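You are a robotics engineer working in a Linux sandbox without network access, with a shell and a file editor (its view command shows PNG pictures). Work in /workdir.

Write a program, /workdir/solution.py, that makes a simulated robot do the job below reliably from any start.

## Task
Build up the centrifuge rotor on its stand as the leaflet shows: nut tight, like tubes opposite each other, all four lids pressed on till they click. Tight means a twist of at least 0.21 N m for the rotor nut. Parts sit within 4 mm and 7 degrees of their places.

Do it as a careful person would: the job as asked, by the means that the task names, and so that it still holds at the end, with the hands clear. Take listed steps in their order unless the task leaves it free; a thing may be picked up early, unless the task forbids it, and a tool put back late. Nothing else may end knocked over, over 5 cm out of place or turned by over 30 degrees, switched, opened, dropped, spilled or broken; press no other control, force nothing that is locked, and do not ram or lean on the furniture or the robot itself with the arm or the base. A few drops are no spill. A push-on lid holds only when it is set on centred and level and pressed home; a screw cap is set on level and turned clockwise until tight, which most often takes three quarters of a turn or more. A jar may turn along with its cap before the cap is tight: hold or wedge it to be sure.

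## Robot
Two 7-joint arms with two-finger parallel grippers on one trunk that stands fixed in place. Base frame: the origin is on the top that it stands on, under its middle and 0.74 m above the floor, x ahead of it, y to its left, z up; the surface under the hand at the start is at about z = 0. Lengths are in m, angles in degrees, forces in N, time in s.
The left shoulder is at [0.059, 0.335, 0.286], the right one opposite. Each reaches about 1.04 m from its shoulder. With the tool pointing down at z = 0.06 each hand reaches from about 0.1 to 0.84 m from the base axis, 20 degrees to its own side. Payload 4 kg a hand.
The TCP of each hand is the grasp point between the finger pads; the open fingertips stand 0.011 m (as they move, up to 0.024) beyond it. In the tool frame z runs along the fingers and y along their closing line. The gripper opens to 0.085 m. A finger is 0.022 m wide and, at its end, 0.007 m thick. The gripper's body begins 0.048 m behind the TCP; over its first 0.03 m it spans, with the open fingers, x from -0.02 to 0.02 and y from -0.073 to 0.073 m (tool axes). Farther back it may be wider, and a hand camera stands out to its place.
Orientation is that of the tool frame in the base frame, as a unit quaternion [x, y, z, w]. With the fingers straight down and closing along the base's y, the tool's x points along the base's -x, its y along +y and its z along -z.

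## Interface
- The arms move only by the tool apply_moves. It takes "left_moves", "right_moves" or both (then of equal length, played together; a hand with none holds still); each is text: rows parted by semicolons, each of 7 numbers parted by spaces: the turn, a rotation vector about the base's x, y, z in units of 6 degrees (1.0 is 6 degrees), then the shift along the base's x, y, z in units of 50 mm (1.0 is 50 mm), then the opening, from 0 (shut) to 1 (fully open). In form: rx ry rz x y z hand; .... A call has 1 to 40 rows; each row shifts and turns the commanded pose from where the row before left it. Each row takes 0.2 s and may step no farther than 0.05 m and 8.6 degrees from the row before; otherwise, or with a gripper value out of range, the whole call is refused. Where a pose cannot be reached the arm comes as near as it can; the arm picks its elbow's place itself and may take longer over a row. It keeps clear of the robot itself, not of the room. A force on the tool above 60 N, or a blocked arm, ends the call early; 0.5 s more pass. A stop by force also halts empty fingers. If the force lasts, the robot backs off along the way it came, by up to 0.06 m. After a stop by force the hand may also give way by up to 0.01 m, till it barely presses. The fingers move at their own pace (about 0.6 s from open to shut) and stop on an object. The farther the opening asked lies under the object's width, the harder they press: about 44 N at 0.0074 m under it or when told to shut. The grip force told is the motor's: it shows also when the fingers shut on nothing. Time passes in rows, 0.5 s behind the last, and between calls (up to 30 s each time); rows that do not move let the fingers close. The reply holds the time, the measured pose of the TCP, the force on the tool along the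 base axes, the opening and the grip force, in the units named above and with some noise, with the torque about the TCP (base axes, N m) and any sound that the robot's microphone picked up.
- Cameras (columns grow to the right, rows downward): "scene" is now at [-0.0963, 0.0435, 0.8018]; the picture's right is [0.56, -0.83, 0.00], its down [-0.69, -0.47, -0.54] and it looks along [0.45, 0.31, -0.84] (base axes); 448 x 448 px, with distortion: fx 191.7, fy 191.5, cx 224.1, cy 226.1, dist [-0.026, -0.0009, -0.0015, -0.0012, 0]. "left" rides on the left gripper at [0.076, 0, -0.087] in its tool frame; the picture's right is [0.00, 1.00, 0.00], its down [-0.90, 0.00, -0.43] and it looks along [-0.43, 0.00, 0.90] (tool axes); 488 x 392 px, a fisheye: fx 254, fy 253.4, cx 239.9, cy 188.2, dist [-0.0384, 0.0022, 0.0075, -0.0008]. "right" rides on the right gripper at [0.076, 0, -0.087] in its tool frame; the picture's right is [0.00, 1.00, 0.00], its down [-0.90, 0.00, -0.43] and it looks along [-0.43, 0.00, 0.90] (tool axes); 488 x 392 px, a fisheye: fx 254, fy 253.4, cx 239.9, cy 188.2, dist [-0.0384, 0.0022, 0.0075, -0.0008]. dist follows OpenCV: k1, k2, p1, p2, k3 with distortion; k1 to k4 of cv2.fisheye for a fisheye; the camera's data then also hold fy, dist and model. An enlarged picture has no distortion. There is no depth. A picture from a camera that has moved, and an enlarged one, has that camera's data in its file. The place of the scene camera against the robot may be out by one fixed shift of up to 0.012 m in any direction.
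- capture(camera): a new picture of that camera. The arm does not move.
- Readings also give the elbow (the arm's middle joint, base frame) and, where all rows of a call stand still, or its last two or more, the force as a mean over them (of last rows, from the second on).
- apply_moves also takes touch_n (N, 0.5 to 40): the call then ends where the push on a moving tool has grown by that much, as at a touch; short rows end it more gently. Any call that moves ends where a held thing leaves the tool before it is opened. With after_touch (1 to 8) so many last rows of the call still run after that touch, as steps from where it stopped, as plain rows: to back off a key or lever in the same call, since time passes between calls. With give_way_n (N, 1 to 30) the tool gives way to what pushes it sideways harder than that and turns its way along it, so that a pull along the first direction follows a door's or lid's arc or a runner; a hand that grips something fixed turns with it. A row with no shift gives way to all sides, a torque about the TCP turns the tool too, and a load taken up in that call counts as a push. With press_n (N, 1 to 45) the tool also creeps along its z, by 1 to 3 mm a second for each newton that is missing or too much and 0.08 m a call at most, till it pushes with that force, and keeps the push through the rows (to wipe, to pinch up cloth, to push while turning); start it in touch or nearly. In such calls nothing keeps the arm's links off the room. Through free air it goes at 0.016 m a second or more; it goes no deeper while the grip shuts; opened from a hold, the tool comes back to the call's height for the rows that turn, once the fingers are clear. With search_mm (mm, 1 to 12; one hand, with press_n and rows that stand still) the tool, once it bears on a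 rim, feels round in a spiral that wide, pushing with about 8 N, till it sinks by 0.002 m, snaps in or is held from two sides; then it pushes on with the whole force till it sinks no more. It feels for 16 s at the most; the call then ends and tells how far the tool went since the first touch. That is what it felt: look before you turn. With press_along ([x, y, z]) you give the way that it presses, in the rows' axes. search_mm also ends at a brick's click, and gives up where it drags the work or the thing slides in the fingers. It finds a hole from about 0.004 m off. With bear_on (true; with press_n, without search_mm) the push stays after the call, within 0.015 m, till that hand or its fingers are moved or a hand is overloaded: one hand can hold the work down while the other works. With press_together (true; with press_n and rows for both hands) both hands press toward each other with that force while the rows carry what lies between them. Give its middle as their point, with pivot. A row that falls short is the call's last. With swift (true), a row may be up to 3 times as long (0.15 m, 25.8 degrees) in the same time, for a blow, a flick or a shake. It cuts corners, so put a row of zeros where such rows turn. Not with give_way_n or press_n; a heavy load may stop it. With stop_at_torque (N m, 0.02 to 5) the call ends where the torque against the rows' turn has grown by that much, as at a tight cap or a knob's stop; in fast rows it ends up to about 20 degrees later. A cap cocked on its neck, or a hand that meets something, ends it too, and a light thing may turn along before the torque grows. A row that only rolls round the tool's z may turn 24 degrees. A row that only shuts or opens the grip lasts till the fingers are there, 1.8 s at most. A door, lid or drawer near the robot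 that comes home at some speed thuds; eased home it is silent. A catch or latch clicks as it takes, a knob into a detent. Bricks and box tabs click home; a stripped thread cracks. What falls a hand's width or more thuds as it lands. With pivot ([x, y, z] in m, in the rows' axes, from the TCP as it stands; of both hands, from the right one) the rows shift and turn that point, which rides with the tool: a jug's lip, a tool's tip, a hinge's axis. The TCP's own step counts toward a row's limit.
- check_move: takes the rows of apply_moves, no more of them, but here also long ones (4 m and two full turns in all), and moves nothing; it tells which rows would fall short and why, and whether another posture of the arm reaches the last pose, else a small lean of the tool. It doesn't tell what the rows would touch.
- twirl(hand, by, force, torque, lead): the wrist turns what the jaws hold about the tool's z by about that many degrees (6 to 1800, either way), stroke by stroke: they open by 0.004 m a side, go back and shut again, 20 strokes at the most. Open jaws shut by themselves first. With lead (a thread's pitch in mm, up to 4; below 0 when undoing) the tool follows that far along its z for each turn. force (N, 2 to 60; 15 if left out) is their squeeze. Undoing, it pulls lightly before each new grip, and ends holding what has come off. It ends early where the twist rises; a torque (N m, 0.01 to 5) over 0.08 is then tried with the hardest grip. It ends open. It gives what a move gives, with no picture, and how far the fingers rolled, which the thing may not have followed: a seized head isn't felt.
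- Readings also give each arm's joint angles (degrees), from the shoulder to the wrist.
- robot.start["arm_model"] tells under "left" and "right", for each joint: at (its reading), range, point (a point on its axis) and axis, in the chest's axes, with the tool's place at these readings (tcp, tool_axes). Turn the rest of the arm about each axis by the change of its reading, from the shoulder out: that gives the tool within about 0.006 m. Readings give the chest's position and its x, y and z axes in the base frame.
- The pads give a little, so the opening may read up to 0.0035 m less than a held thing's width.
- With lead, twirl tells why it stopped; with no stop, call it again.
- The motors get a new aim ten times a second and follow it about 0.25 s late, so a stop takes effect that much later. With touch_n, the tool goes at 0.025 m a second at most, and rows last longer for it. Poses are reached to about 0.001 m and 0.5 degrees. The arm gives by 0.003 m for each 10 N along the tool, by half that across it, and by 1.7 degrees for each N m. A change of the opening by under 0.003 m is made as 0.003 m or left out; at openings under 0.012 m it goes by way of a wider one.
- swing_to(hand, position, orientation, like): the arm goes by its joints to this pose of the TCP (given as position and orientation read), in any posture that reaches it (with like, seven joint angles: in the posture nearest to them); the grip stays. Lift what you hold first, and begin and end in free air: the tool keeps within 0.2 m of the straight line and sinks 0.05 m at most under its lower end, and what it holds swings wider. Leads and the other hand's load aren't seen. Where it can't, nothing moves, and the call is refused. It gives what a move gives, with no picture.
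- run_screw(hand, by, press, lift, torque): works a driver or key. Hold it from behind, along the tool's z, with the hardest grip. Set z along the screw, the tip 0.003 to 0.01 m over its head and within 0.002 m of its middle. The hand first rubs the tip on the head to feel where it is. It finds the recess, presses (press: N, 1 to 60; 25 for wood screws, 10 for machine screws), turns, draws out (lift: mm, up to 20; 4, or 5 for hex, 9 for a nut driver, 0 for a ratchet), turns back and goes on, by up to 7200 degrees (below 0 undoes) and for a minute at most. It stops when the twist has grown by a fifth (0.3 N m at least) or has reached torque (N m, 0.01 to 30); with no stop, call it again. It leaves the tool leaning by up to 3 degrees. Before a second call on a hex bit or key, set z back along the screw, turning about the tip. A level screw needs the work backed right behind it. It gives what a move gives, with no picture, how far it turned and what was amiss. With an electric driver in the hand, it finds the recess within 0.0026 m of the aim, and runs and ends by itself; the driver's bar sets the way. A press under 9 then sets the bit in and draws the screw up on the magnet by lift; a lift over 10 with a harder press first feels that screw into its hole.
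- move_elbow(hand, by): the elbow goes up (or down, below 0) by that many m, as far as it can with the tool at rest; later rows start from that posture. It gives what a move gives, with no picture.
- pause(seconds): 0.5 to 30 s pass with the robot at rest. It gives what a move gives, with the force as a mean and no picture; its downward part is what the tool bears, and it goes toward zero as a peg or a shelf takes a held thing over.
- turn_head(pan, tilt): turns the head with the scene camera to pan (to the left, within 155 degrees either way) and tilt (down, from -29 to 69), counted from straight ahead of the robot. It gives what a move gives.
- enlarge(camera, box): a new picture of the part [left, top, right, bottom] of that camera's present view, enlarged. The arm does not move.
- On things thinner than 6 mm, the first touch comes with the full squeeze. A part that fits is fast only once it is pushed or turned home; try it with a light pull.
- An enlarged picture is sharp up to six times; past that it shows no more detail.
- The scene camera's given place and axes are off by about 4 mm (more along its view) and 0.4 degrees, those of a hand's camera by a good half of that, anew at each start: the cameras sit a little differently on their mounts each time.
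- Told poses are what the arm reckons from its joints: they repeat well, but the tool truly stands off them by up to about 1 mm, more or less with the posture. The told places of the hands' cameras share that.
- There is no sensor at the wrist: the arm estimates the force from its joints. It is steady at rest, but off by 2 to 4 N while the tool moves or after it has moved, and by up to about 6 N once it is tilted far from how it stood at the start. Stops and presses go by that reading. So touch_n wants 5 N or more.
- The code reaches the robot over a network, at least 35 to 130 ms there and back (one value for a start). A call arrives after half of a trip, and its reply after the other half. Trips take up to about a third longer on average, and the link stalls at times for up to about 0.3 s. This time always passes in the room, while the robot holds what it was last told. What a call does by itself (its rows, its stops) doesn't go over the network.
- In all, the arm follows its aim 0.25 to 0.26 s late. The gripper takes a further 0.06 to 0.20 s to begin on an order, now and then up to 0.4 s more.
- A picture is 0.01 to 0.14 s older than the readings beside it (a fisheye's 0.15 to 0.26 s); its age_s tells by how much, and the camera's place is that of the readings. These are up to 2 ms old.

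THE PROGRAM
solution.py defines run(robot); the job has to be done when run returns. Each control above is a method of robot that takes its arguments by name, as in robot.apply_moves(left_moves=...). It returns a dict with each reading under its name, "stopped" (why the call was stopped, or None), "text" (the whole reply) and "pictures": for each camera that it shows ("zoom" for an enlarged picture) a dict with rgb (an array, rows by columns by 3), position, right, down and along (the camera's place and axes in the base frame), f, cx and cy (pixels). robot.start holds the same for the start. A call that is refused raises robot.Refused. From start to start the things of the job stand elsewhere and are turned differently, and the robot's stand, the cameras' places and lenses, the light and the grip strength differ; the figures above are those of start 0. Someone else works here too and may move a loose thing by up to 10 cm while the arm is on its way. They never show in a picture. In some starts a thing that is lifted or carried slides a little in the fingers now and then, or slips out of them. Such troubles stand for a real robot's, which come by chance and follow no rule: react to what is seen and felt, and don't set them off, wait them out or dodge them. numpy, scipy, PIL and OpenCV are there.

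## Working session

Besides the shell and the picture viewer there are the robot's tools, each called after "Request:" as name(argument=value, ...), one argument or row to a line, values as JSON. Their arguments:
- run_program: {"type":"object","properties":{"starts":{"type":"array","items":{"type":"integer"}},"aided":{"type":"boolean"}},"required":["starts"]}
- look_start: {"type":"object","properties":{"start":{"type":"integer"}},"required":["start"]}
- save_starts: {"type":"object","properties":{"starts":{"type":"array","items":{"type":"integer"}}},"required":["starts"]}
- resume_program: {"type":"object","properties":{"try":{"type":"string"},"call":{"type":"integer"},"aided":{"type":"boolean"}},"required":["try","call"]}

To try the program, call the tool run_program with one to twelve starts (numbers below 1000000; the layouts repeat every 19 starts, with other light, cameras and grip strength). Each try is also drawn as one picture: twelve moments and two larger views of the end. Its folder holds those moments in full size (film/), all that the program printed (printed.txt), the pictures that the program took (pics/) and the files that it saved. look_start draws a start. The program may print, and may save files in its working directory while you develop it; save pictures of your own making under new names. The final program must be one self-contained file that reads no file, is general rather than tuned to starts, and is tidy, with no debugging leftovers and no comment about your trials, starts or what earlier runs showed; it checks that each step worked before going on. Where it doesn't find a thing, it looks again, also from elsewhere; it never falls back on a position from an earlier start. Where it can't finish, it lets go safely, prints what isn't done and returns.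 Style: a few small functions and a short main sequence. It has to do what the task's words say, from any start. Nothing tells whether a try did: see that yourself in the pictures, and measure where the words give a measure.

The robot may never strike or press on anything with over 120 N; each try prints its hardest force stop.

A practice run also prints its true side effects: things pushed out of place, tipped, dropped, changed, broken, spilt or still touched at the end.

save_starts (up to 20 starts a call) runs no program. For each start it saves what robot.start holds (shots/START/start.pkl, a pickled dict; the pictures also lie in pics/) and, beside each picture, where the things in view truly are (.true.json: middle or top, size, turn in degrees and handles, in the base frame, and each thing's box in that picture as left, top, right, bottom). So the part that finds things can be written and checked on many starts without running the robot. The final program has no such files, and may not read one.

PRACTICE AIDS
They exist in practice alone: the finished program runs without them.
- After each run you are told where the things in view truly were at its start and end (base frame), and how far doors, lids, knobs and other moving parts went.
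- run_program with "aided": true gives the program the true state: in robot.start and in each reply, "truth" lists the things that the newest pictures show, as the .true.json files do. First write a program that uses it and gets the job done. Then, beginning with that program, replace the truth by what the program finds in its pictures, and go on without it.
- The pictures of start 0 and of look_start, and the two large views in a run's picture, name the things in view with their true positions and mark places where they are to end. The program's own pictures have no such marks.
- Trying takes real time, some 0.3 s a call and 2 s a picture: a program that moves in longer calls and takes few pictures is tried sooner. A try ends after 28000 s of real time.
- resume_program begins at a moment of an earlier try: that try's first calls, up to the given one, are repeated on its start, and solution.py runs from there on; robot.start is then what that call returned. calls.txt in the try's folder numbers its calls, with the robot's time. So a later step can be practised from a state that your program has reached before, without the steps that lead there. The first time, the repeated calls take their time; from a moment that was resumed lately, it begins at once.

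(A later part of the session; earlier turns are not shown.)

Request:
run_program(
  starts=[39,44,45],
  aided=true,
)

```text
start 39: the program crashed; ended at 7 s after 1 calls; force stops 0; side effects: none; picture: runs/012_start39/film.png
truly, at the start (base frame, m): rotor stand middle [0.541, 0.267, 0.056], turned 180.0 degrees; rotor yoke middle [0.782, 0.223, 0.017], turned -177.0 degrees; rotor bucket middle [0.371, 0.425, 0.04], turned -101.0 degrees; wide tube adapter middle [0.668, 0.524, 0.044], turned -85.0 degrees; wide harvest tube middle [0.242, 0.299, 0.058], turned 29.0 degrees; rotor bucket middle [0.365, 0.312, 0.04], turned -14.0 degrees; narrow tube adapter middle [0.851, 0.507, 0.044], turned 174.0 degrees; narrow harvest tube middle [0.386, 0.228, 0.063], turned 178.0 degrees; rotor bucket middle [0.582, 0.51, 0.04], turned -82.0 degrees; wide tube adapter middle [0.774, 0.468, 0.044], turned 33.0 degrees; wide harvest tube middle [0.184, 0.274, 0.058], turned -79.0 degrees; rotor bucket middle [0.141, 0.196, 0.04], turned 84.0 degrees; narrow tube adapter middle [0.725, 0.384, 0.044], turned -57.0 degrees; narrow harvest tube middle [0.322, 0.23, 0.063], turned 178.0 degrees; rotor nut middle [0.5, 0.441, 0.009], turned 166.0 degrees; bucket lid middle [0.16, 0.447, 0.03], turned 11.0 degrees
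truly, at the end (base frame, m): rotor stand middle [0.541, 0.267, 0.056], turned 180.0 degrees; rotor yoke middle [0.782, 0.223, 0.017], turned -177.0 degrees; rotor bucket middle [0.371, 0.425, 0.04], turned -101.0 degrees; wide tube adapter middle [0.668, 0.524, 0.044], turned -85.0 degrees; wide harvest tube middle [0.242, 0.299, 0.058], turned 29.0 degrees; rotor bucket middle [0.365, 0.312, 0.04], turned -14.0 degrees; narrow tube adapter middle [0.851, 0.507, 0.044], turned 174.0 degrees; narrow harvest tube middle [0.386, 0.228, 0.063], turned 178.0 degrees; rotor bucket middle [0.582, 0.51, 0.04], turned -82.0 degrees; wide tube adapter middle [0.774, 0.468, 0.044], turned 33.0 degrees; wide harvest tube middle [0.184, 0.274, 0.058], turned -79.0 degrees; rotor bucket middle [0.141, 0.196, 0.04], turned 84.0 degrees; narrow tube adapter middle [0.725, 0.384, 0.044], turned -57.0 degrees; narrow harvest tube middle [0.322, 0.23, 0.063], turned 178.0 degrees; rotor nut middle [0.5, 0.441, 0.009], turned 166.0 degrees; bucket lid middle [0.16, 0.447, 0.03], turned 11.0 degrees
Traceback (most recent call last):
  File "solution.py", line 949, in run
    idle.swing(pose(SHOULDER[idle.side] * [1, 1.3, 0] + [0.3, 0, 0.45], tool_axes(0.0, 0.0)))
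    ~~~~~~~~~~^^^^^^^^^^^^^^^^^^^^^^^^^^^^^^^^^^^^^^^^^^^^^^^^^^^^^^^^^^^^^^^^^^^^^^^^^^^^^^^
  File "solution.py", line 486, in swing
    self.call("swing_to", hand=self.side, position=goal[:3, 3].tolist(), orientation=orientation.tolist(),
    ~~~~~~~~~^^^^^^^^^^^^^^^^^^^^^^^^^^^^^^^^^^^^^^^^^^^^^^^^^^^^^^^^^^^^^^^^^^^^^^^^^^^^^^^^^^^^^^^^^^^^^
  File "solution.py", line 974, in call
    log(N[0], control[:5], o or '', f"t={r['t']}/{time.time()-T0:.0f} p={f1(self.read('position'),1e3)} F={f1(self.read('wrist_force'))} w={self.read('width')*1e3:.1f}", ('q=' + str(self.read('joint angles').round().astype(int).tolist())) if control == 'swing_to' else '', extra or '')
    ~~~^^^^^^^^^^^^^^^^^^^^^^^^^^^^^^^^^^^^^^^^^^^^^^^^^^^^^^^^^^^^^^^^^^^^^^^^^^^^^^^^^^^^^^^^^^^^^^^^^^^^^^^^^^^^^^^^^^^^^^^^^^^^^^^^^^^^^^^^^^^^^^^^^^^^^^^^^^^^^^^^^^^^^^^^^^^^^^^^^^^^^^^^^^^^^^^^^^^^^^^^^^^^^^^^^^^^^^^^^^^^^^^^^^^^^^^^^^^^^^^^^^^^^^^^^^^^^^^^^^^^^^^^^^^^^^^^^^^^^^
  File "solution.py", line 962, in log
    def log(*a): print(*a, file=LOG, flush=True)
                 ~~~~~^^^^^^^^^^^^^^^^^^^^^^^^^^
TypeError: print() got an unexpected keyword argument 'file'

start 44: the program crashed; ended at 7 s after 1 calls; force stops 0; side effects: none; picture: runs/012_start44/film.png
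truly, at the start (base frame, m): rotor stand middle [0.455, -0.124, 0.056], turned 0.0 degrees; rotor yoke middle [0.226, -0.064, 0.017], turned 85.0 degrees; rotor bucket middle [0.529, -0.285, 0.04], turned 89.0 degrees; wide tube adapter middle [0.519, -0.374, 0.044], turned -177.0 degrees; wide harvest tube middle [0.672, -0.138, 0.058], turned 64.0 degrees; rotor bucket middle [0.68, -0.237, 0.04], turned 14.0 degrees; narrow tube adapter middle [0.322, -0.28, 0.044], turned 79.0 degrees; narrow harvest tube middle [0.63, -0.052, 0.063], turned 0.0 degrees; rotor bucket middle [0.631, -0.332, 0.04], turned 98.0 degrees; wide tube adapter middle [0.432, -0.324, 0.044], turned 179.0 degrees; wide harvest tube middle [0.767, -0.019, 0.058], turned -49.0 degrees; rotor bucket middle [0.859, -0.076, 0.04], turned 20.0 degrees; narrow tube adapter middle [0.158, -0.274, 0.044], turned 5.0 degrees; narrow harvest tube middle [0.694, -0.053, 0.063], turned 0.0 degrees; rotor nut middle [0.28, -0.218, 0.009], turned 169.0 degrees; bucket lid middle [0.872, -0.184, 0.03], turned 151.0 degrees
truly, at the end (base frame, m): rotor stand middle [0.455, -0.124, 0.056], turned 0.0 degrees; rotor yoke middle [0.226, -0.064, 0.017], turned 85.0 degrees; rotor bucket middle [0.529, -0.285, 0.04], turned 89.0 degrees; wide tube adapter middle [0.519, -0.374, 0.044], turned -177.0 degrees; wide harvest tube middle [0.672, -0.138, 0.058], turned 64.0 degrees; rotor bucket middle [0.68, -0.237, 0.04], turned 14.0 degrees; narrow tube adapter middle [0.322, -0.28, 0.044], turned 79.0 degrees; narrow harvest tube middle [0.63, -0.052, 0.063], turned 0.0 degrees; rotor bucket middle [0.631, -0.332, 0.04], turned 98.0 degrees; wide tube adapter middle [0.432, -0.324, 0.044], turned 179.0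 degrees; wide harvest tube middle [0.767, -0.019, 0.058], turned -49.0 degrees; rotor bucket middle [0.859, -0.076, 0.04], turned 20.0 degrees; narrow tube adapter middle [0.158, -0.274, 0.044], turned 5.0 degrees; narrow harvest tube middle [0.694, -0.053, 0.063], turned 0.0 degrees; rotor nut middle [0.28, -0.218, 0.009], turned 169.0 degrees; bucket lid middle [0.872, -0.184, 0.03], turned 151.0 degrees
Traceback (most recent call last):
  File "solution.py", line 949, in run
    idle.swing(pose(SHOULDER[idle.side] * [1, 1.3, 0] + [0.3, 0, 0.45], tool_axes(0.0, 0.0)))
    ~~~~~~~~~~^^^^^^^^^^^^^^^^^^^^^^^^^^^^^^^^^^^^^^^^^^^^^^^^^^^^^^^^^^^^^^^^^^^^^^^^^^^^^^^
  File "solution.py", line 486, in swing
    self.call("swing_to", hand=self.side, position=goal[:3, 3].tolist(), orientation=orientation.tolist(),
    ~~~~~~~~~^^^^^^^^^^^^^^^^^^^^^^^^^^^^^^^^^^^^^^^^^^^^^^^^^^^^^^^^^^^^^^^^^^^^^^^^^^^^^^^^^^^^^^^^^^^^^
  File "solution.py", line 974, in call
    log(N[0], control[:5], o or '', f"t={r['t']}/{time.time()-T0:.0f} p={f1(self.read('position'),1e3)} F={f1(self.read('wrist_force'))} w={self.read('width')*1e3:.1f}", ('q=' + str(self.read('joint angles').round().astype(int).tolist())) if control == 'swing_to' else '', extra or '')
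    ~~~^^^^^^^^^^^^^^^^^^^^^^^^^^^^^^^^^^^^^^^^^^^^^^^^^^^^^^^^^^^^^^^^^^^^^^^^^^^^^^^^^^^^^^^^^^^^^^^^^^^^^^^^^^^^^^^^^^^^^^^^^^^^^^^^^^^^^^^^^^^^^^^^^^^^^^^^^^^^^^^^^^^^^^^^^^^^^^^^^^^^^^^^^^^^^^^^^^^^^^^^^^^^^^^^^^^^^^^^^^^^^^^^^^^^^^^^^^^^^^^^^^^^^^^^^^^^^^^^^^^^^^^^^^^^^^^^^^^^^^
  File "solution.py", line 962, in log
    def log(*a): print(*a, file=LOG, flush=True)
                 ~~~~~^^^^^^^^^^^^^^^^^^^^^^^^^^
TypeError: print() got an unexpected keyword argument 'file'

start 45: the program crashed; ended at 6 s after 1 calls; force stops 0; side effects: none; picture: runs/012_start45/film.png
truly, at the start (base frame, m): rotor stand middle [0.614, 0.197, 0.056], turned 170.0 degrees; rotor yoke middle [0.874, 0.178, 0.017], turned -109.0 degrees; rotor bucket middle [0.608, 0.382, 0.04], turned -100.0 degrees; wide tube adapter middle [0.708, 0.371, 0.044], turned -72.0 degrees; wide harvest tube middle [0.223, 0.093, 0.058], turned 118.0 degrees; rotor bucket middle [0.405, 0.372, 0.04], turned -95.0 degrees; narrow tube adapter middle [0.839, 0.464, 0.044], turned 64.0 degrees; narrow harvest tube middle [0.439, 0.212, 0.063], turned -178.0 degrees; rotor bucket middle [0.32, 0.308, 0.04], turned -170.0 degrees; wide tube adapter middle [0.464, 0.445, 0.044], turned -96.0 degrees; wide harvest tube middle [0.179, 0.205, 0.058], turned 139.0 degrees; rotor bucket middle [0.231, 0.314, 0.04], turned 91.0 degrees; narrow tube adapter middle [0.685, 0.465, 0.044], turned -55.0 degrees; narrow harvest tube middle [0.375, 0.21, 0.063], turned -178.0 degrees; rotor nut middle [0.251, 0.382, 0.009], turned -76.0 degrees; bucket lid middle [0.371, 0.452, 0.03], turned 179.0 degrees
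truly, at the end (base frame, m): rotor stand middle [0.614, 0.197, 0.056], turned 170.0 degrees; rotor yoke middle [0.874, 0.178, 0.017], turned -109.0 degrees; rotor bucket middle [0.608, 0.382, 0.04], turned -100.0 degrees; wide tube adapter middle [0.708, 0.371, 0.044], turned -72.0 degrees; wide harvest tube middle [0.223, 0.093, 0.058], turned 118.0 degrees; rotor bucket middle [0.405, 0.372, 0.04], turned -95.0 degrees; narrow tube adapter middle [0.839, 0.464, 0.044], turned 64.0 degrees; narrow harvest tube middle [0.439, 0.212, 0.063], turned -178.0 degrees; rotor bucket middle [0.32, 0.308, 0.04], turned -170.0 degrees; wide tube adapter middle [0.464, 0.445, 0.044], turned -96.0 degrees; wide harvest tube middle [0.179, 0.205, 0.058], turned 139.0 degrees; rotor bucket middle [0.231, 0.314, 0.04], turned 91.0 degrees; narrow tube adapter middle [0.685, 0.465, 0.044], turned -55.0 degrees; narrow harvest tube middle [0.375, 0.21, 0.063], turned -178.0 degrees; rotor nut middle [0.251, 0.382, 0.009], turned -76.0 degrees; bucket lid middle [0.371, 0.452, 0.03], turned 179.0 degrees
Traceback (most recent call last):
  File "solution.py", line 949, in run
    idle.swing(pose(SHOULDER[idle.side] * [1, 1.3, 0] + [0.3, 0, 0.45], tool_axes(0.0, 0.0)))
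    ~~~~~~~~~~^^^^^^^^^^^^^^^^^^^^^^^^^^^^^^^^^^^^^^^^^^^^^^^^^^^^^^^^^^^^^^^^^^^^^^^^^^^^^^^
  File "solution.py", line 486, in swing
    self.call("swing_to", hand=self.side, position=goal[:3, 3].tolist(), orientation=orientation.tolist(),
    ~~~~~~~~~^^^^^^^^^^^^^^^^^^^^^^^^^^^^^^^^^^^^^^^^^^^^^^^^^^^^^^^^^^^^^^^^^^^^^^^^^^^^^^^^^^^^^^^^^^^^^
  File "solution.py", line 974, in call
    log(N[0], control[:5], o or '', f"t={r['t']}/{time.time()-T0:.0f} p={f1(self.read('position'),1e3)} F={f1(self.read('wrist_force'))} w={self.read('width')*1e3:.1f}", ('q=' + str(self.read('joint angles').round().astype(int).tolist())) if control == 'swing_to' else '', extra or '')
    ~~~^^^^^^^^^^^^^^^^^^^^^^^^^^^^^^^^^^^^^^^^^^^^^^^^^^^^^^^^^^^^^^^^^^^^^^^^^^^^^^^^^^^^^^^^^^^^^^^^^^^^^^^^^^^^^^^^^^^^^^^^^^^^^^^^^^^^^^^^^^^^^^^^^^^^^^^^^^^^^^^^^^^^^^^^^^^^^^^^^^^^^^^^^^^^^^^^^^^^^^^^^^^^^^^^^^^^^^^^^^^^^^^^^^^^^^^^^^^^^^^^^^^^^^^^^^^^^^^^^^^^^^^^^^^^^^^^^^^^^^
  File "solution.py", line 962, in log
    def log(*a): print(*a, file=LOG, flush=True)
                 ~~~~~^^^^^^^^^^^^^^^^^^^^^^^^^^
TypeError: print() got an unexpected keyword argument 'file'
```

```bash
cd /workdir && cat build.sh && cat dev_log.py && wc -l src/*.py
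```

```text
#!/bin/bash
cd /workdir
if [ "$1" = final ]; then cat src/*.py > solution.py; else cat src/*.py dev_log.py $2 > solution.py; fi
python -m py_compile solution.py


import pickle, time, os
LOG = open('log.txt', 'w'); N = [0]; T0 = time.time()
def log(*a): print(*a, file=LOG, flush=True)
def f1(v, s=1): return '[' + ' '.join(f'{x*s:.1f}' for x in np.ravel(v)) + ']'
_call, _fit, _stock, _plan, _cal = Arm.call, fit, take_stock, plan_pick, calibrate
LAST = {}
def call(self, control, **kw):
    N[0] += 1
    try: r = _call(self, control, **kw)
    except Trouble as e: log(N[0], 'REFUSED', e); raise
    LAST['arm'] = self
    if control not in ('capture', 'enlarge', 'pause'):
        extra = [l for l in r['text'].split('\n') if l and not l.startswith(('t:', 'left', 'right', 'chest', 'head'))]
        o = {k: v for k, v in kw.items() if k in ('touch_n', 'by', 'press_n', 'search_mm')}
        log(N[0], control[:5], o or '', f"t={r['t']}/{time.time()-T0:.0f} p={f1(self.read('position'),1e3)} F={f1(self.read('wrist_force'))} w={self.read('width')*1e3:.1f}", ('q=' + str(self.read('joint angles').round().astype(int).tolist())) if control == 'swing_to' else '', extra or '')
    elif control != 'pause':
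        p = r['pictures'].get('zoom' if control == 'enlarge' else self.side)
        p['n'] = N[0]; p['tool'] = self.tool; p['corr'] = self.correction; p['truth'] = r.get('truth')
        if control == 'capture': pickle.dump(p, open(f'w{N[0]:04d}.pkl', 'wb'))
    return r
Arm.call = call
def fit(pictures, kind, frame, slack, pivot=None):
    r = _fit(pictures, kind, frame, slack, pivot); p = pictures[0]; n = p.data.get('n', 0)
    pv = frame if pivot is None else pivot
    e = np.linalg.inv(pv) @ r.frame @ np.linalg.inv(frame) @ pv
    tr = [t for t in p.data.get('truth') or [] if kind.name.split()[-1] in t['name'].split()[-1] and np.linalg.norm(np.subtract(t['centre'], r.at(kind.height / 2))) < .03]
    ts = f" truth-fit {f1(np.subtract(tr[0]['centre'], r.at(kind.height / 2)), 1e3)} tilt {tr[0]['tilt']}" if tr else ''
    log(f"   {n} fit {kind.name} {'held ' if pivot is not None else ''}score {r.score:.2f} foot {f1(r.foot,1e3)} d={f1(e[:3,3],1e3)}{f1(Rotation.from_matrix(e[:3,:3]).as_rotvec(degrees=True))}{ts}")
    d = dict(p.data, kind=kind.name, frame=frame, slack=slack, pivot=pivot, result=r.frame, score=r.score)
    d['rgb'] = cv2.imencode('.jpg', p.rgb, [1, 97])[1]
    pickle.dump(d, open(f'f{n:04d}.pkl', 'wb'))
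    return r
def take_stock(bench, pictures):
    _stock(bench, pictures)
    log('STOCK', [(p.kind.name, f1(p.foot[:2], 1e3), round(float(p.score), 2)) for p in bench.obstacles() if p], 'missing', [k.name for k in bench.missing()])
def plan_pick(bench, kind, slot, *a):
    r = _plan(bench, kind, slot, *a); g = r[1][-1]
    log(f'PLAN {kind.name} {slot} at {f1(r[0].foot,1e3)} yaw {bearing(g[:3,0]):.0f} pitch {np.degrees(np.arcsin(g[2,0])):.0f}')
    return r
def calibrate(bench):
    r = _cal(bench); c = bench.arm.correction
    log('CAL', r, f1(c[:3, 3], 1e3), np.round(Rotation.from_matrix(c[:3, :3]).as_rotvec(degrees=True), 2))
    return r

def print(*a):
    import builtins; builtins.print(N[0], *a); log('PRINT', *a)
  136 src/a_kin.py
   95 src/b_parts.py
   67 src/c_pic.py
  133 src/d_find.py
  157 src/e_arm.py
  369 src/f_job.py
  957 total
```

```bash
cd /workdir && cat src/a_kin.py src/b_parts.py src/c_pic.py
```

```text
import re

import cv2
import numpy as np
from scipy.optimize import least_squares
from scipy.spatial.transform import Rotation

UP = np.array([0.0, 0.0, 1.0])

# ---------------------------------------------------------------- geometry


def unit(v):
    return v / np.maximum(np.linalg.norm(v, axis=-1, keepdims=True), 1e-12)


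def wrap(angle, period=360):
    return (angle + period / 2) % period - period / 2


def heading(yaw):
    a = np.radians(yaw)
    return np.stack([np.cos(a), np.sin(a), 0 * a], -1)


def bearing(v):
    return np.degrees(np.arctan2(v[..., 1], v[..., 0]))


def flat(v):
    return np.linalg.norm(np.asarray(v)[..., :2], axis=-1)


def turn(axis, angle):
    """Rotation matrices about "y" or "z" by any array of angles in degrees."""
    a = np.radians(angle)
    c, s, o, i = np.cos(a), np.sin(a), 0 * a, 0 * a + 1
    m = [c, -s, o, s, c, o, o, o, i] if axis == "z" else [c, o, s, o, i, o, -s, o, c]
    return np.stack(m, -1).reshape(np.shape(a) + (3, 3))


def tool_axes(yaw, pitch):
    """Jaws level, camera on the side of yaw, fingers leaning that way by pitch."""
    return turn("z", yaw) @ turn("y", -pitch) @ np.diag([1.0, -1.0, -1.0])


def pose(position, axes=np.eye(3)):
    position, axes = np.asarray(position, float), np.asarray(axes, float)
    m = np.zeros(np.broadcast_shapes(position.shape[:-1], axes.shape[:-2]) + (4, 4))
    m[..., :3, :3], m[..., :3, 3], m[..., 3, 3] = axes, position, 1
    return m


def nudge(v):
    """The pose made of a shift and a rotation vector in degrees."""
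    return pose(v[..., :3], Rotation.from_rotvec(v[..., 3:], degrees=True).as_matrix())


def shifted(frame, by):
    return pose(frame[..., :3, 3] + by, frame[..., :3, :3])


def place(frame, points):
    return points @ np.swapaxes(frame[..., :3, :3], -1, -2) + frame[..., None, :3, 3]


def rotation_between(a, b):
    return Rotation.from_matrix(b[:3, :3] @ a[:3, :3].T).as_rotvec(degrees=True)


def lean(frame):
    return np.degrees(np.arccos(np.clip(abs(frame[..., 2, 2]), 0, 1)))


# ---------------------------------------------------------------- the arm

UPPER_ARM, FOREARM, WRIST_TO_TCP = 0.4208, 0.3143, 0.3095
SHOULDER = {"left": np.array([0.06, 0.33, 0.2858]), "right": np.array([0.06, -0.33, 0.2858])}
JOINT_SIGN = {"left": np.array([-1, 1, 1, 1, 1, 1, 1]), "right": np.array([1, 1, -1, 1, -1, 1, -1])}
JOINT_LOW = np.array([-170, -120, -170, 16, -165, -112, -168])
JOINT_HIGH = np.array([170, 120, 170, 141, 165, 112, 168])


def forward(side, joints):
    """Tool pose, elbow and wrist at these joint angles."""
    q = np.moveaxis(joints * JOINT_SIGN[side], -1, 0)
    upper = turn("z", q[0]) @ turn("y", q[1]) @ turn("z", q[2])
    fore = upper @ turn("y", q[3])
    axes = fore @ turn("z", q[4]) @ turn("y", q[5]) @ turn("z", q[6] + 180)
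    elbow = SHOULDER[side] + UPPER_ARM * upper[..., 2]
    wrist = elbow + FOREARM * fore[..., 2]
    return pose(wrist + WRIST_TO_TCP * axes[..., 2], axes), elbow, wrist


def euler_zyz(m, sign=1):
    a = np.arctan2(sign * m[..., 1, 2], sign * m[..., 0, 2])
    b = sign * np.arccos(np.clip(m[..., 2, 2], -1, 1))
    c = np.arctan2(sign * m[..., 2, 1], -sign * m[..., 2, 0])
    return np.degrees([a, b, c])


def inverse(side, tool, swivel, flip):
    """Joint angles with the elbow swivelled from its highest place and the wrist bent either way."""
    reach = tool[..., :3, 3] - WRIST_TO_TCP * tool[..., :3, 2] - SHOULDER[side]
    d = np.linalg.norm(reach, axis=-1, keepdims=True)
    bend = np.arccos(np.clip((d**2 - UPPER_ARM**2 - FOREARM**2) / (2 * UPPER_ARM * FOREARM), -0.999, 0.999))
    rise = np.arctan2(FOREARM * np.sin(bend), UPPER_ARM + FOREARM * np.cos(bend))
    ahead = reach / d
    across = unit(np.cross(UP, ahead))
    out = np.cos(np.radians(swivel)) * np.cross(ahead, across) + np.sin(np.radians(swivel)) * across
    z = np.cos(rise) * ahead + np.sin(rise) * out
    x = np.sin(rise) * ahead - np.cos(rise) * out
    upper = np.stack([x, np.cross(z, x), z], -1)
    elbow = np.degrees(bend[..., 0])
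    wrist = np.swapaxes(upper @ turn("y", elbow), -1, -2) @ tool[..., :3, :3] @ turn("z", 180.0)
    shoulder = euler_zyz(upper, np.where(upper[..., 2, 0] < 0, 1, -1))
    return np.stack([*shoulder, elbow, *euler_zyz(wrist, flip)], -1) * JOINT_SIGN[side]


def postures(side, paths):
    """For each path of tool poses, the easiest joint angles along it and their cost (inf: none)."""
    options, costs = [], []
    for swivel in (0, -15, 15, -30, 30, -45, 45):
        for flip in (1, -1):
            q = inverse(side, paths, swivel, flip)
            room = np.minimum(q - JOINT_LOW, JOINT_HIGH - q)
            cost = (np.clip(1 - room / 20, 0, 1) ** 2).sum(-1) + (q[..., 4] / 120) ** 2
            cost += 2 * np.clip(1 - abs(q[..., 5]) / 25, 0, 1) + 0.3 * (q[..., 6] / 180) ** 2
            cost = np.where(room.min(-1) < 0, np.inf, cost).max(-1) + (swivel / 45) ** 2
            travel = abs(np.diff(q, axis=-2)).max((-1, -2), initial=0)
            options.append(q)
            costs.append(np.where(travel > 60, np.inf, cost))
    best = np.argmin(costs, 0)
    index = np.arange(len(paths))
    return np.array(options)[best, index], np.array(costs)[best, index]

# ---------------------------------------------------------------- the parts


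def circle(radius, height, count=72):
    """Points and tangents of a ring."""
    out = heading(np.arange(count) * 360 / count)
    return out * radius + UP * height, np.cross(UP, out)


def segment(start, end, count):
    return np.linspace(start, end, count + 2)[1:-1], np.tile(unit(end - start), (count, 1))


def joined(pieces):
    return [np.concatenate(arrays) for arrays in zip(*pieces)]


def outline(corners, height, fold):
    """Edges through corners (mm, anticlockwise), mirrored about x and repeated fold times round z."""
    half = np.c_[corners, np.full(len(corners), height)] / 1000
    ends = [(a, b) for line in (half, half[::-1] * [1, -1, 1]) for a, b in zip(line, line[1:])]
    points, tangents = joined(segment(a, b, 3 + int(flat(b - a) / 0.004)) for a, b in ends)
    return joined((points @ axes.T, tangents @ axes.T) for axes in turn("z", np.arange(fold) * 360 / fold))


class Kind:
    """A sort of part, in mm from the middle of its foot: rings (radius, height) and straight edges.

    rim is the edge that tells it from above, grip the lowest height for the fingertips, and width its width there.
    """

    def __init__(self, name, count, colour, outside, inside=(), lines=None, fold=0, rim=None, grip=0, width=0):
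        self.name, self.count, self.colour, self.lines, self.fold = name, count, colour, lines, fold
        self.outside, self.inside = np.array(outside) / 1000, np.reshape(inside, (-1, 2)) / 1000
        self.height, self.grip, self.width = self.outside[-1, 1], grip / 1000, width / 1000
        self.rim = circle(*np.array(rim) / 1000) if rim else lines
        self.radius = max(self.outside[:, 0].max(), flat(lines[0]).max() if lines else 0)

    def hides(self, points, eye, wall, sign):
        ray = points[:, None] + unit(eye - points)[:, None] * np.geomspace(0.0005, 0.1, 32)[:, None]
        depth = sign * (np.interp(ray[..., 2], wall[:, 1], wall[:, 0]) - flat(ray))
        return ((depth > 1e-4) & (ray[..., 2] > 0) & (ray[..., 2] < self.height)).any(1)

    def edges(self, frame, eye):
        """Points and tangents, in the part's own frame, of the edges that show from the eye."""
        eye = place(np.linalg.inv(frame), eye[None])[0]
        outer = [circle(*ring) for ring in self.outside] + ([self.lines] if self.lines else [])
        for low, high in zip(self.outside, self.outside[1:]):
            if high[1] - low[1] > 0.008 and flat(eye) > 1.2 * low[0]:
                for side in heading(bearing(eye) + np.degrees(np.arccos(low[0] / flat(eye))) * np.array([-1, 1])):
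                    ends = [side * radius + UP * height for radius, height in (low, high)]
                    outer.append(segment(*ends, int((high[1] - low[1]) / 0.003)))
        inner = [circle(*ring) for ring in self.inside]
        shown = []
        for pieces, wall, sign in ((outer, self.outside, 1), (inner, self.inside, -1)):
            for points, tangents in pieces:
                seen = ~self.hides(points, eye, wall, sign)
                shown.append((points[seen], tangents[seen]))
        return joined(shown)


FORKS = outline([(17, 4), (48.9, 36.4), (86.9, 36.4), (86.9, 45.9), (51.9, 51.9)], 15.9, 4)
LUGS = outline([(34.2, 0), (34.2, 9.35), (25.5, 9.35)], 65.7, 2)
SLEEVE = [(21.5, 0.5), (21.55, 87.5), (21, 88)]

STAND = Kind("stand", 1, "white", [(110.5, 11.5), (17.15, 11.6), (17.15, 60.6), (8, 60.7), (8, 90), (5, 94),
                                   (5, 111), (4.04, 112)], rim=(110.5, 11.5))
RACK = Kind("rack", 1, "white", [(56, 40)], lines=outline([(56, 0), (56, 56)], 40, 4), fold=4)
YOKE = Kind("yoke", 1, "dark", [(19.85, 16), (19.85, 34)], [(8.46, 34)], FORKS, 4, grip=18, width=40)
NUT = Kind("nut", 1, 5, [(16, 1), (16, 17.6), (15.45, 18)], [(5.55, 1), (5.8, 18)],
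           rim=(16, 18), grip=2.5, width=32)
BUCKET = Kind("bucket", 4, 220, [(27, 1), (27.05, 71.5), (24.9, 72.5), (24.9, 79.3), (24.3, 80)],
              [(22.2, 78.7), (23.4, 80)], LUGS, 2, rim=(25, 79), grip=54, width=54)
NARROW_ADAPTER = Kind("narrow adapter", 2, 136, SLEEVE, [(8.56, 86), (10.6, 88)], rim=(21.5, 88), grip=66, width=43)
WIDE_ADAPTER = Kind("wide adapter", 2, 50, SLEEVE, [(15.07, 86), (17.1, 88)], rim=(21.5, 88), grip=66, width=43)
NARROW_TUBE = Kind("narrow tube", 2, 272, [(8, 22), (8, 103.2), (10.5, 103.3), (10.45, 113.7), (9.5, 115)],
                   rim=(10.5, 119), grip=92, width=21)
WIDE_TUBE = Kind("wide tube", 2, 24, [(14.5, 1), (14.5, 102.9), (16.9, 103), (16.9, 113.8), (16, 115)],
                 rim=(17, 116), grip=92, width=34)
LID = Kind("lid", 4, "white", [(28.1, 0), (28.05, 57.8), (26.05, 60)], rim=(28, 59), grip=30, width=56)
KINDS = [STAND, RACK, YOKE, NUT, BUCKET, NARROW_ADAPTER, WIDE_ADAPTER, NARROW_TUBE, WIDE_TUBE, LID]


class Part:
    def __init__(self, kind, frame, score=0.0):
        self.kind, self.frame, self.score = kind, frame, score

    @property
    def foot(self):
        return self.frame[:3, 3]

    def at(self, height):
        return self.foot + height * self.frame[:3, 2]


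# ---------------------------------------------------------------- pictures


class Picture:
    def __init__(self, data, correction=np.eye(4)):
        self.data, self.rgb = data, data["rgb"]
        axes = np.stack([data["right"], data["down"], data["along"]], -1)
        self.told = pose(data["position"], Rotation.from_matrix(axes).as_matrix())
        self.camera = self.told @ correction

    @property
    def eye(self):
        return self.camera[:3, 3]

    def project(self, points):
        data, p = self.data, (points - self.eye) @ self.camera[:3, :3]
        xy = p[..., :2] / np.maximum(p[..., 2:], 1e-3)
        if data.get("model") == "fisheye":
            angle = np.arctan(flat(xy))[..., None]
            xy = unit(xy) * angle * np.polyval([*data["dist"][3::-1], 1], angle**2)
        elif "dist" in data:
            k1, k2, p1, p2, k3 = data["dist"]
            r2 = np.minimum(flat(xy)[..., None] ** 2, 4)
            xy = xy * (np.polyval([k3, k2, k1, 1], r2) + 2 * (xy @ [p2, p1])[..., None]) + r2 * [p2, p1]
        return xy * [data["f"], data.get("fy", data["f"])] + [data["cx"], data["cy"]]

    def shows(self, pixels, margin=3):
        return ((pixels > margin) & (pixels < np.array(self.rgb.shape[1::-1]) - 1 - margin)).all(-1)

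    def gradients(self, blur):
        smooth = cv2.GaussianBlur(np.sqrt(self.rgb.astype(np.float32) + 4) * 16, (0, 0), blur)
        return [cv2.Sobel(smooth, -1, *order, scale=blur / 8) for order in ((1, 0), (0, 1))]


def sample(image, pixels):
    grid = pixels.reshape(len(pixels), -1, 2).astype(np.float32)
    return cv2.remap(image, grid, None, cv2.INTER_LINEAR).reshape(pixels.shape[:-1] + image.shape[2:])


def edge_strength(gradients, pixels, directions):
    """How clearly an edge runs through each pixel in its direction, from 0 to 1."""
    gx, gy = (sample(g, pixels) for g in gradients)
    across = np.linalg.norm(gx * directions[..., 1:] - gy * directions[..., :1], axis=-1)
    along = np.linalg.norm(gx * directions[..., :1] + gy * directions[..., 1:], axis=-1)
    return across**2 / ((across + 2 * along + 4) * (across + along + 1))


def edge_matches(picture, gradients, frame, edges, reach):
    """The model's edge points, their normals, and the nearest picture edge on each with its weight."""
    points, tangents = edges
    pixels = picture.project(place(frame, points))
    directions = unit(picture.project(place(frame, points + 1e-4 * tangents)) - pixels)
    normals = directions[:, ::-1] * [1, -1]
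    steps = np.arange(-2 * reach, 2 * reach + 0.1, 0.5)
    strength = edge_strength(gradients, pixels[:, None] + steps[:, None] * normals[:, None], directions[:, None])
    before, middle, after = strength[:, :-2], strength[:, 1:-1], strength[:, 2:]
    merit = middle * (middle >= before) * (middle > after) * np.exp(-0.5 * (steps[1:-1] / reach) ** 2)
    best = np.arange(len(points)), merit.argmax(1)
    bow = np.minimum(before[best] - 2 * middle[best] + after[best], -1e-6)
    offset = steps[1:-1][best[1]] + np.clip(0.25 * (before[best] - after[best]) / bow, -0.25, 0.25)
    return points, normals, pixels + offset[:, None] * normals, merit[best] * picture.shows(pixels)


def misfit(picture, frame, matches):
    points, normals, found, _ = matches
    return ((picture.project(place(frame, points)) - found) * normals).sum(-1)
```

```bash
cd /workdir && cat src/d_find.py src/e_arm.py
```

```text
# ---------------------------------------------------------------- finding parts

CELL = 0.0025


def balanced(rgb):
    """The picture scaled so that the pale top's grey is one in all colours."""
    pixels = rgb[::4, ::4].reshape(-1, 3).astype(float)
    pixels, grey = pixels[(pixels.min(1) > 60) & (pixels.max(1) < 250)], np.ones(3)
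    for tolerance in (0.35, 0.2, 0.1):
        tint = np.ptp(pixels / grey, axis=1) / (pixels / grey).max(1)
        grey = np.median(pixels[tint <= max(tolerance, np.percentile(tint, 10))], 0)
    return (rgb / grey).astype(np.float32)


def likeness(image, colour):
    """How well each pixel of a balanced image fits a hue in degrees, "white" or "dark"."""
    hue, tint, light = cv2.split(cv2.cvtColor(image, cv2.COLOR_RGB2HSV))
    if colour in ("white", "dark"):
        shade = np.interp(light, *(([0.8, 1.15], [0, 1]) if colour == "white" else ([0.6, 0.85], [1, 0])))
        return shade * np.interp(tint, [0.2, 0.35], [1, 0])
    return np.interp(abs(wrap(hue - colour)), [9, 18], [1, 0]) * np.interp(tint, [0.1, 0.28], [0, 1])


def stencil(points, weights, size):
    image = np.zeros((2 * size + 1, 2 * size + 1), np.float32)
    cells = np.round(points[:, :2] / CELL).astype(int) + size
    np.add.at(image, (cells[:, 1], cells[:, 0]), weights / len(points))
    return image


def rim_scores(picture, image, kind, grid, yaws):
    """For each yaw and each place of the grid, how well the kind's rim and colour show there."""
    points, tangents = kind.rim
    pixels = picture.project(grid + UP * points[0, 2])
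    plan = sample(image, pixels)
    gx, gy = (cv2.Sobel(cv2.GaussianBlur(plan, (0, 0), 0.7), -1, *order, scale=1 / 8) for order in ((1, 0), (0, 1)))
    energy = (gx**2 + gy**2).sum(-1) + 0.04**2
    slant = ((gy**2 - gx**2).sum(-1) / energy, -2 * (gx * gy).sum(-1) / energy)
    colour = likeness(plan, kind.colour).astype(np.float32)
    size = int(flat(points).max() / CELL) + 2
    for axes in turn("z", yaws):
        spots, along = points @ axes.T, tangents @ axes.T
        weights = along[:, 0] ** 2 - along[:, 1] ** 2, 2 * along[:, 0] * along[:, 1]
        edge = sum(cv2.filter2D(field, -1, stencil(spots, w, size)) for field, w in zip(slant, weights))
        near, deep = (cv2.filter2D(colour, -1, stencil(spots + d * np.cross(UP, along), 1, size)) for d in (0.004, 0.008))
        yield cv2.GaussianBlur(np.maximum(edge, 0) ** 2 * np.minimum(near, deep), (0, 0), 0.6)


def detect(pictures, kinds, middle, reach):
    """Upright parts within reach of the middle, the clearest of each kind first."""
    steps = np.arange(-reach - 0.12, reach + 0.12, CELL)
    grid = np.stack([*np.meshgrid(middle[0] + steps, middle[1] + steps), np.zeros((len(steps),) * 2)], -1)
    within = abs(grid - middle)[..., :2].max(-1) <= reach
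    images, found = [balanced(picture.rgb) for picture in pictures], []
    for kind in kinds:
        yaws = np.arange(0.0, 90, 4.5) if kind.fold == 4 else np.zeros(1)
        best = second = 0
        for picture, image in zip(pictures, images):
            scores = np.array(list(rim_scores(picture, image, kind, grid, yaws))) * within
            best, second = np.maximum(best, scores), np.maximum(second, np.minimum(best, scores))
        scores = best if len(pictures) == 1 else (best + 2 * second) / 3
        for _ in range(kind.count + 2):
            peak = np.unravel_index(scores.argmax(), scores.shape)
            found.append(Part(kind, pose(grid[peak[1:]], turn("z", yaws[peak[0]])), scores[peak]))
            scores[:, flat(grid - grid[peak[1:]]) < kind.radius + 0.01] = 0
    return found


def pixel_size(picture, point):
    return np.linalg.norm(point - picture.eye) / picture.data["f"]


def search(pictures, kind, frame, pivot, slack):
    """The best of ever finer grids of poses round frame, up to slack along and about the pivot's axes."""
    local = np.linalg.inv(pivot) @ frame
    points = place(local, kind.edges(frame, pictures[0].eye)[0])
    lever = np.r_[1, 1, 1, np.radians([np.linalg.norm(np.cross(axis, points), axis=1).mean() for axis in np.eye(3)])]
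    finest = 1.5 * min(pixel_size(picture, frame[:3, 3]) for picture in pictures)
    best, span = np.zeros(6), slack * lever
    while span.max() > finest:
        step = next(s for s in finest * 1.15 ** np.arange(60) if np.prod(2 * np.round(span / s) + 1) < 3000)
        ranges = [np.arange(-n, n + 1) * step for n in np.round(span / step)]
        tries = best + np.stack(np.meshgrid(*ranges), -1).reshape(-1, 6) / lever
        frames, scores = pivot @ nudge(tries) @ local, 0
        for picture in pictures:
            points, tangents = kind.edges(pivot @ nudge(best) @ local, picture.eye)
            every = len(points) * len(tries) // 500000 + 1
            points, tangents = points[::every], tangents[::every]
            pixels = picture.project(place(frames, points))
            along = picture.project(place(frames, points + 1e-4 * tangents)) - pixels
            blur = max(1.0, 0.6 * step / pixel_size(picture, frame[:3, 3]))
            scores = scores + edge_strength(picture.gradients(blur), pixels, unit(along)).mean(1)
        best = tries[scores.argmax()]
        span = np.minimum(span, 1.5 * step) * (step > finest)
    return best


def fit(pictures, kind, frame, slack, pivot=None):
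    """The part whose edges fit the pictures best, up to slack (mm, degrees) from frame in the pivot's axes."""
    pivot = frame if pivot is None else pivot
    local, slack = np.linalg.inv(pivot) @ frame, np.array(slack) / [1000, 1000, 1000, 1, 1, 1]
    share = search(pictures, kind, frame, pivot, slack) / np.maximum(slack, 1e-9)
    gradients = [picture.gradients(1.2) for picture in pictures]

    def placed(share):
        return pivot @ nudge(share * slack) @ local

    def errors(share):
        return np.concatenate([2 * share] + [misfit(p, placed(share), m) * m[3] for p, m in zip(pictures, matches)])

    for reach in (3, 2, 1.5):
        frame = placed(share)
        matches = [edge_matches(p, g, frame, kind.edges(frame, p.eye), reach) for p, g in zip(pictures, gradients)]
        share = least_squares(errors, share, loss="cauchy", f_scale=0.5).x
    return Part(kind, placed(share), max(match[3].mean() for match in matches))


def turned_to_lugs(pictures, bucket):
    """The bucket turned to where blue stands out beside its body."""
    frames, votes = bucket.frame @ pose(np.zeros(3), turn("z", np.arange(0.0, 180, 2))), 0
    lugs = np.array([(x, y, z) for x in (-32, 32) for y in (-8, -4, 0, 4, 8) for z in (58, 64)]) / 1000
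    body = place(bucket.frame, joined(circle(0.028, height) for height in (0, 0.076))[0])
    for picture in pictures:
        if picture.shows(picture.project(body)).all():
            blue = likeness(balanced(picture.rgb), BUCKET.colour).astype(np.float32)
            seen = sample(blue, picture.project(body[None] * 0.8 + bucket.at(0.04) * 0.2)).mean()
            blue -= 0.5
            cv2.fillConvexPoly(blue, cv2.convexHull(np.round(picture.project(body)).astype(np.int32)), 0)
            votes = votes + seen**4 * sample(blue, picture.project(place(frames, lugs))).sum(1)
    return Part(BUCKET, frames[np.argmax(votes)], bucket.score)


# ---------------------------------------------------------------- the robot

OPEN = 0.085


class Trouble(Exception):
    """A step did not work out."""


class Arm:
    def __init__(self, robot, side):
        self.robot, self.side, self.reply = robot, side, robot.start
        self.opening, self.clicks = OPEN, 0
        self.wide = Picture(robot.start["pictures"][side])
        self.mount, self.correction = np.linalg.inv(self.tool) @ self.wide.told, np.eye(4)

    def read(self, name):
        return np.array(self.reply[f"{self.side}_{name}"])

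    @property
    def tool(self):
        return pose(self.read("position"), Rotation.from_quat(self.read("orientation")).as_matrix())

    def call(self, control, **arguments):
        try:
            self.reply = {**self.reply, **getattr(self.robot, control)(**arguments)}
        except self.robot.Refused as refusal:
            raise Trouble(f"{control} was refused: {refusal}") from refusal
        self.clicks += bool(re.search("heard:.*(snap|click)", self.reply["text"]))
        return self.reply

    def rows(self, rows, **options):
        text = ";".join(" ".join(f"{value:.5f}" for value in [*row, self.opening / OPEN]) for row in rows)
        return self.call("apply_moves", **{f"{self.side}_moves": text}, **options)["stopped"]

    def move(self, goal, **options):
        """Goes straight toward the goal and tells why it stopped, if it did."""
        shift, twist = (goal - self.tool)[:3, 3], rotation_between(self.tool, goal)
        count = int(max(np.linalg.norm(shift) / 0.025, np.linalg.norm(twist) / 6)) + 1
        return self.rows([np.r_[twist / 6, shift / 0.05] / count] * count + [np.zeros(6)], **options)

    def arrive(self, goal):
        if np.linalg.norm((goal - self.tool)[:3, 3]) > 0.006 or np.linalg.norm(rotation_between(self.tool, goal)) > 3:
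            raise Trouble(f"the hand fell short ({self.reply['stopped']})")

    def go(self, goal):
        self.move(goal)
        self.arrive(goal)

    def swing(self, goal, joints=None):
        joints = postures(self.side, goal[None, None])[0][0, 0] if joints is None else joints
        orientation = Rotation.from_matrix(goal[:3, :3]).as_quat()
        self.call("swing_to", hand=self.side, position=goal[:3, 3].tolist(), orientation=orientation.tolist(),
                  like=joints.tolist())
        self.arrive(goal)

    def grip(self, opening):
        self.opening = float(np.clip(opening, 0, OPEN))
        self.rows([np.zeros(6)])

    def capture(self):
        self.wide = Picture(self.call("capture", camera=self.side)["pictures"][self.side], self.correction)
        return self.wide

    def close_up(self, kind, frame, margin=0.012):
        """An enlarged picture of a part that is expected at frame."""
        self.wide.camera = self.tool @ self.mount @ self.correction
        rings = joined(circle(kind.radius + margin, height, 24) for height in (-margin / 2, kind.height + margin / 2))
        pixels, size = self.wide.project(place(frame, rings[0])), np.array(self.wide.rgb.shape[1::-1])
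        side = np.clip(np.ptp(pixels, axis=0).max(), 82, size.min())
        corner = np.clip((pixels.min(0) + pixels.max(0) - side) / 2, 0, size - side)
        box = [int(value) for value in (*corner, *corner + side)]
        return Picture(self.call("enlarge", camera=self.side, box=box)["pictures"]["zoom"], self.correction)


# ---------------------------------------------------------------- choosing poses

TRAVEL_HEIGHT, LIFT, OVER_ROTOR, JAW_PLAY, ABOVE_LUGS = 0.31, 0.14, 0.17, 0.012, 0.013
YAWS, PITCHES = np.meshgrid(np.arange(0.0, 360, 10), np.arange(-20.0, 71, 5), indexing="ij")
MAST = Part(Kind("mast", 0, None, [(50, 800)]), pose([-0.01, 0, 0]))
PEDESTALS = [Part(Kind("pedestal", 0, None, [(45, 340)]), pose(shoulder * [1, 1, 0])) for shoulder in SHOULDER.values()]


def hand_spheres(opening):
    """Centres in the tool frame and radii of spheres that fill the gripper, its camera and the wrist."""
    h = opening * 500
    finger = [(6, h + 3, 16, 6), (6, h + 4, 4, 6), (5, h + 6, -8, 8), (4, h + 12, -19, 11), (0, h + 20, -30, 12),
              (8, h + 5, -34, 12), (0, h / 2 + 42, -52, 13), (0, 56, -74, 15), (0, 22, -68, 22)]
    spheres = [(a * x, b * y, z, r) for x, y, z, r in finger for a in (1, -1) for b in (1, -1)]
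    spheres += [(0, 0, -105, 42), (0, 0, -145, 45), (0, 0, -195, 50), (0, 0, -250, 55), (76, 0, -102, 28)]
    spheres = np.unique(spheres, axis=0) / 1000
    return spheres[:, :3], spheres[:, 3]


def gaps(centres, radii, obstacles):
    """The least gap between any of each set of spheres and the obstacles."""
    least = np.full(len(centres), 1.0)
    for part in obstacles:
        kind, local = part.kind, place(np.linalg.inv(part.frame), centres)
        square = kind.fold == 4
        out = abs(local[..., :2]).max(-1) - kind.lines[0][:, 0].max() if square else flat(local) - kind.radius
        solids = [(out, 0.012), (flat(local) - 0.017, kind.height)] if kind is STAND else [(out, kind.height)]
        for out, height in solids:
            over = abs(local[..., 2] - height / 2) - height / 2
            least = np.minimum(least, (np.hypot(np.maximum(out, 0), np.maximum(over, 0)) - radii).min(-1))
    return least


def path_costs(side, paths, opening, obstacles):
    """The first joint angles of each path of tool poses, and how awkward or tight the path is."""
    joints, costs = postures(side, paths)
    centres, radii = hand_spheres(opening)
    _, elbow, wrist = forward(side, joints[:, -1])
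    forearm = np.linspace(wrist, (elbow + wrist) / 2, 3, axis=1)
    centres, radii = np.concatenate([place(paths[:, -1], centres), forearm], 1), np.r_[radii, [0.06] * 3]
    gap = gaps(centres, radii, [*obstacles, MAST, *PEDESTALS])
    blocked = (gap < 0.001) | ((centres[..., 2] - radii).min(1) < -0.001)
    return joints[:, 0], np.where(blocked, np.inf, costs + 6 * np.clip(1 - gap / 0.02, 0, 1) ** 2)


def grips(kind):
    """Tool poses that hold a part, in its own frame, for each of YAWS and PITCHES."""
    axes = tool_axes(YAWS, PITCHES)
    height = kind.grip + 0.011 * (abs(axes[..., 2, 2]) + abs(axes[..., 2, 0]))
    height += ABOVE_LUGS * (kind is BUCKET) * (abs(wrap(YAWS, 180)) > 30)
    return pose(height[..., None] * UP - 0.0105 * axes[..., 2], axes)


def raised(tool, height):
    return shifted(tool, np.maximum(height - tool[..., 2:3, 3], 0) * UP)


def pick_paths(grasp):
    """The poses on the way to a grasp: at travel height, over the part, and round it."""
    hover = shifted(grasp, LIFT * UP)
    back = np.clip(TRAVEL_HEIGHT - hover[..., 2:3, 3], 0, 0.15) * hover[..., :3, 2]
    return np.stack([raised(shifted(hover, -back), TRAVEL_HEIGHT), hover, grasp], -3)


def seat_paths(seat, goal):
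    """The poses on the way to a seat: at travel height, where the seat shows past the held part, over it, and home."""
    over = shifted(goal, (OVER_ROTOR - seat[2, 3]) * UP)
    back = np.interp(goal[..., 2:3, 0], [0.3, 0.9], [0.06, 0.14]) * unit(goal[..., :3, 0] * [1, 1, 0])
    look = shifted(over, -back)
    return np.stack([raised(look, TRAVEL_HEIGHT), look, over, goal], -3)


def view_pose(side, point, yaw):
    """An easy tool pose from which the point shows clear of the fingers, seen from about yaw."""
    axes = tool_axes(YAWS, PITCHES).reshape(-1, 3, 3)
    sight = axes @ unit(np.array([-0.27, 0, 0.96]))
    tools = pose(point - 0.44 * sight - axes @ [0.076, 0, -0.087], axes)
    costs = path_costs(side, tools[:, None], OPEN, [])[1] + (flat(sight) / 0.3) ** 2
    costs += (wrap(YAWS.ravel() - yaw) / 40) ** 2 + 100 * np.maximum(TRAVEL_HEIGHT - tools[:, 2, 3], 0)
    return tools[costs.argmin()]
```

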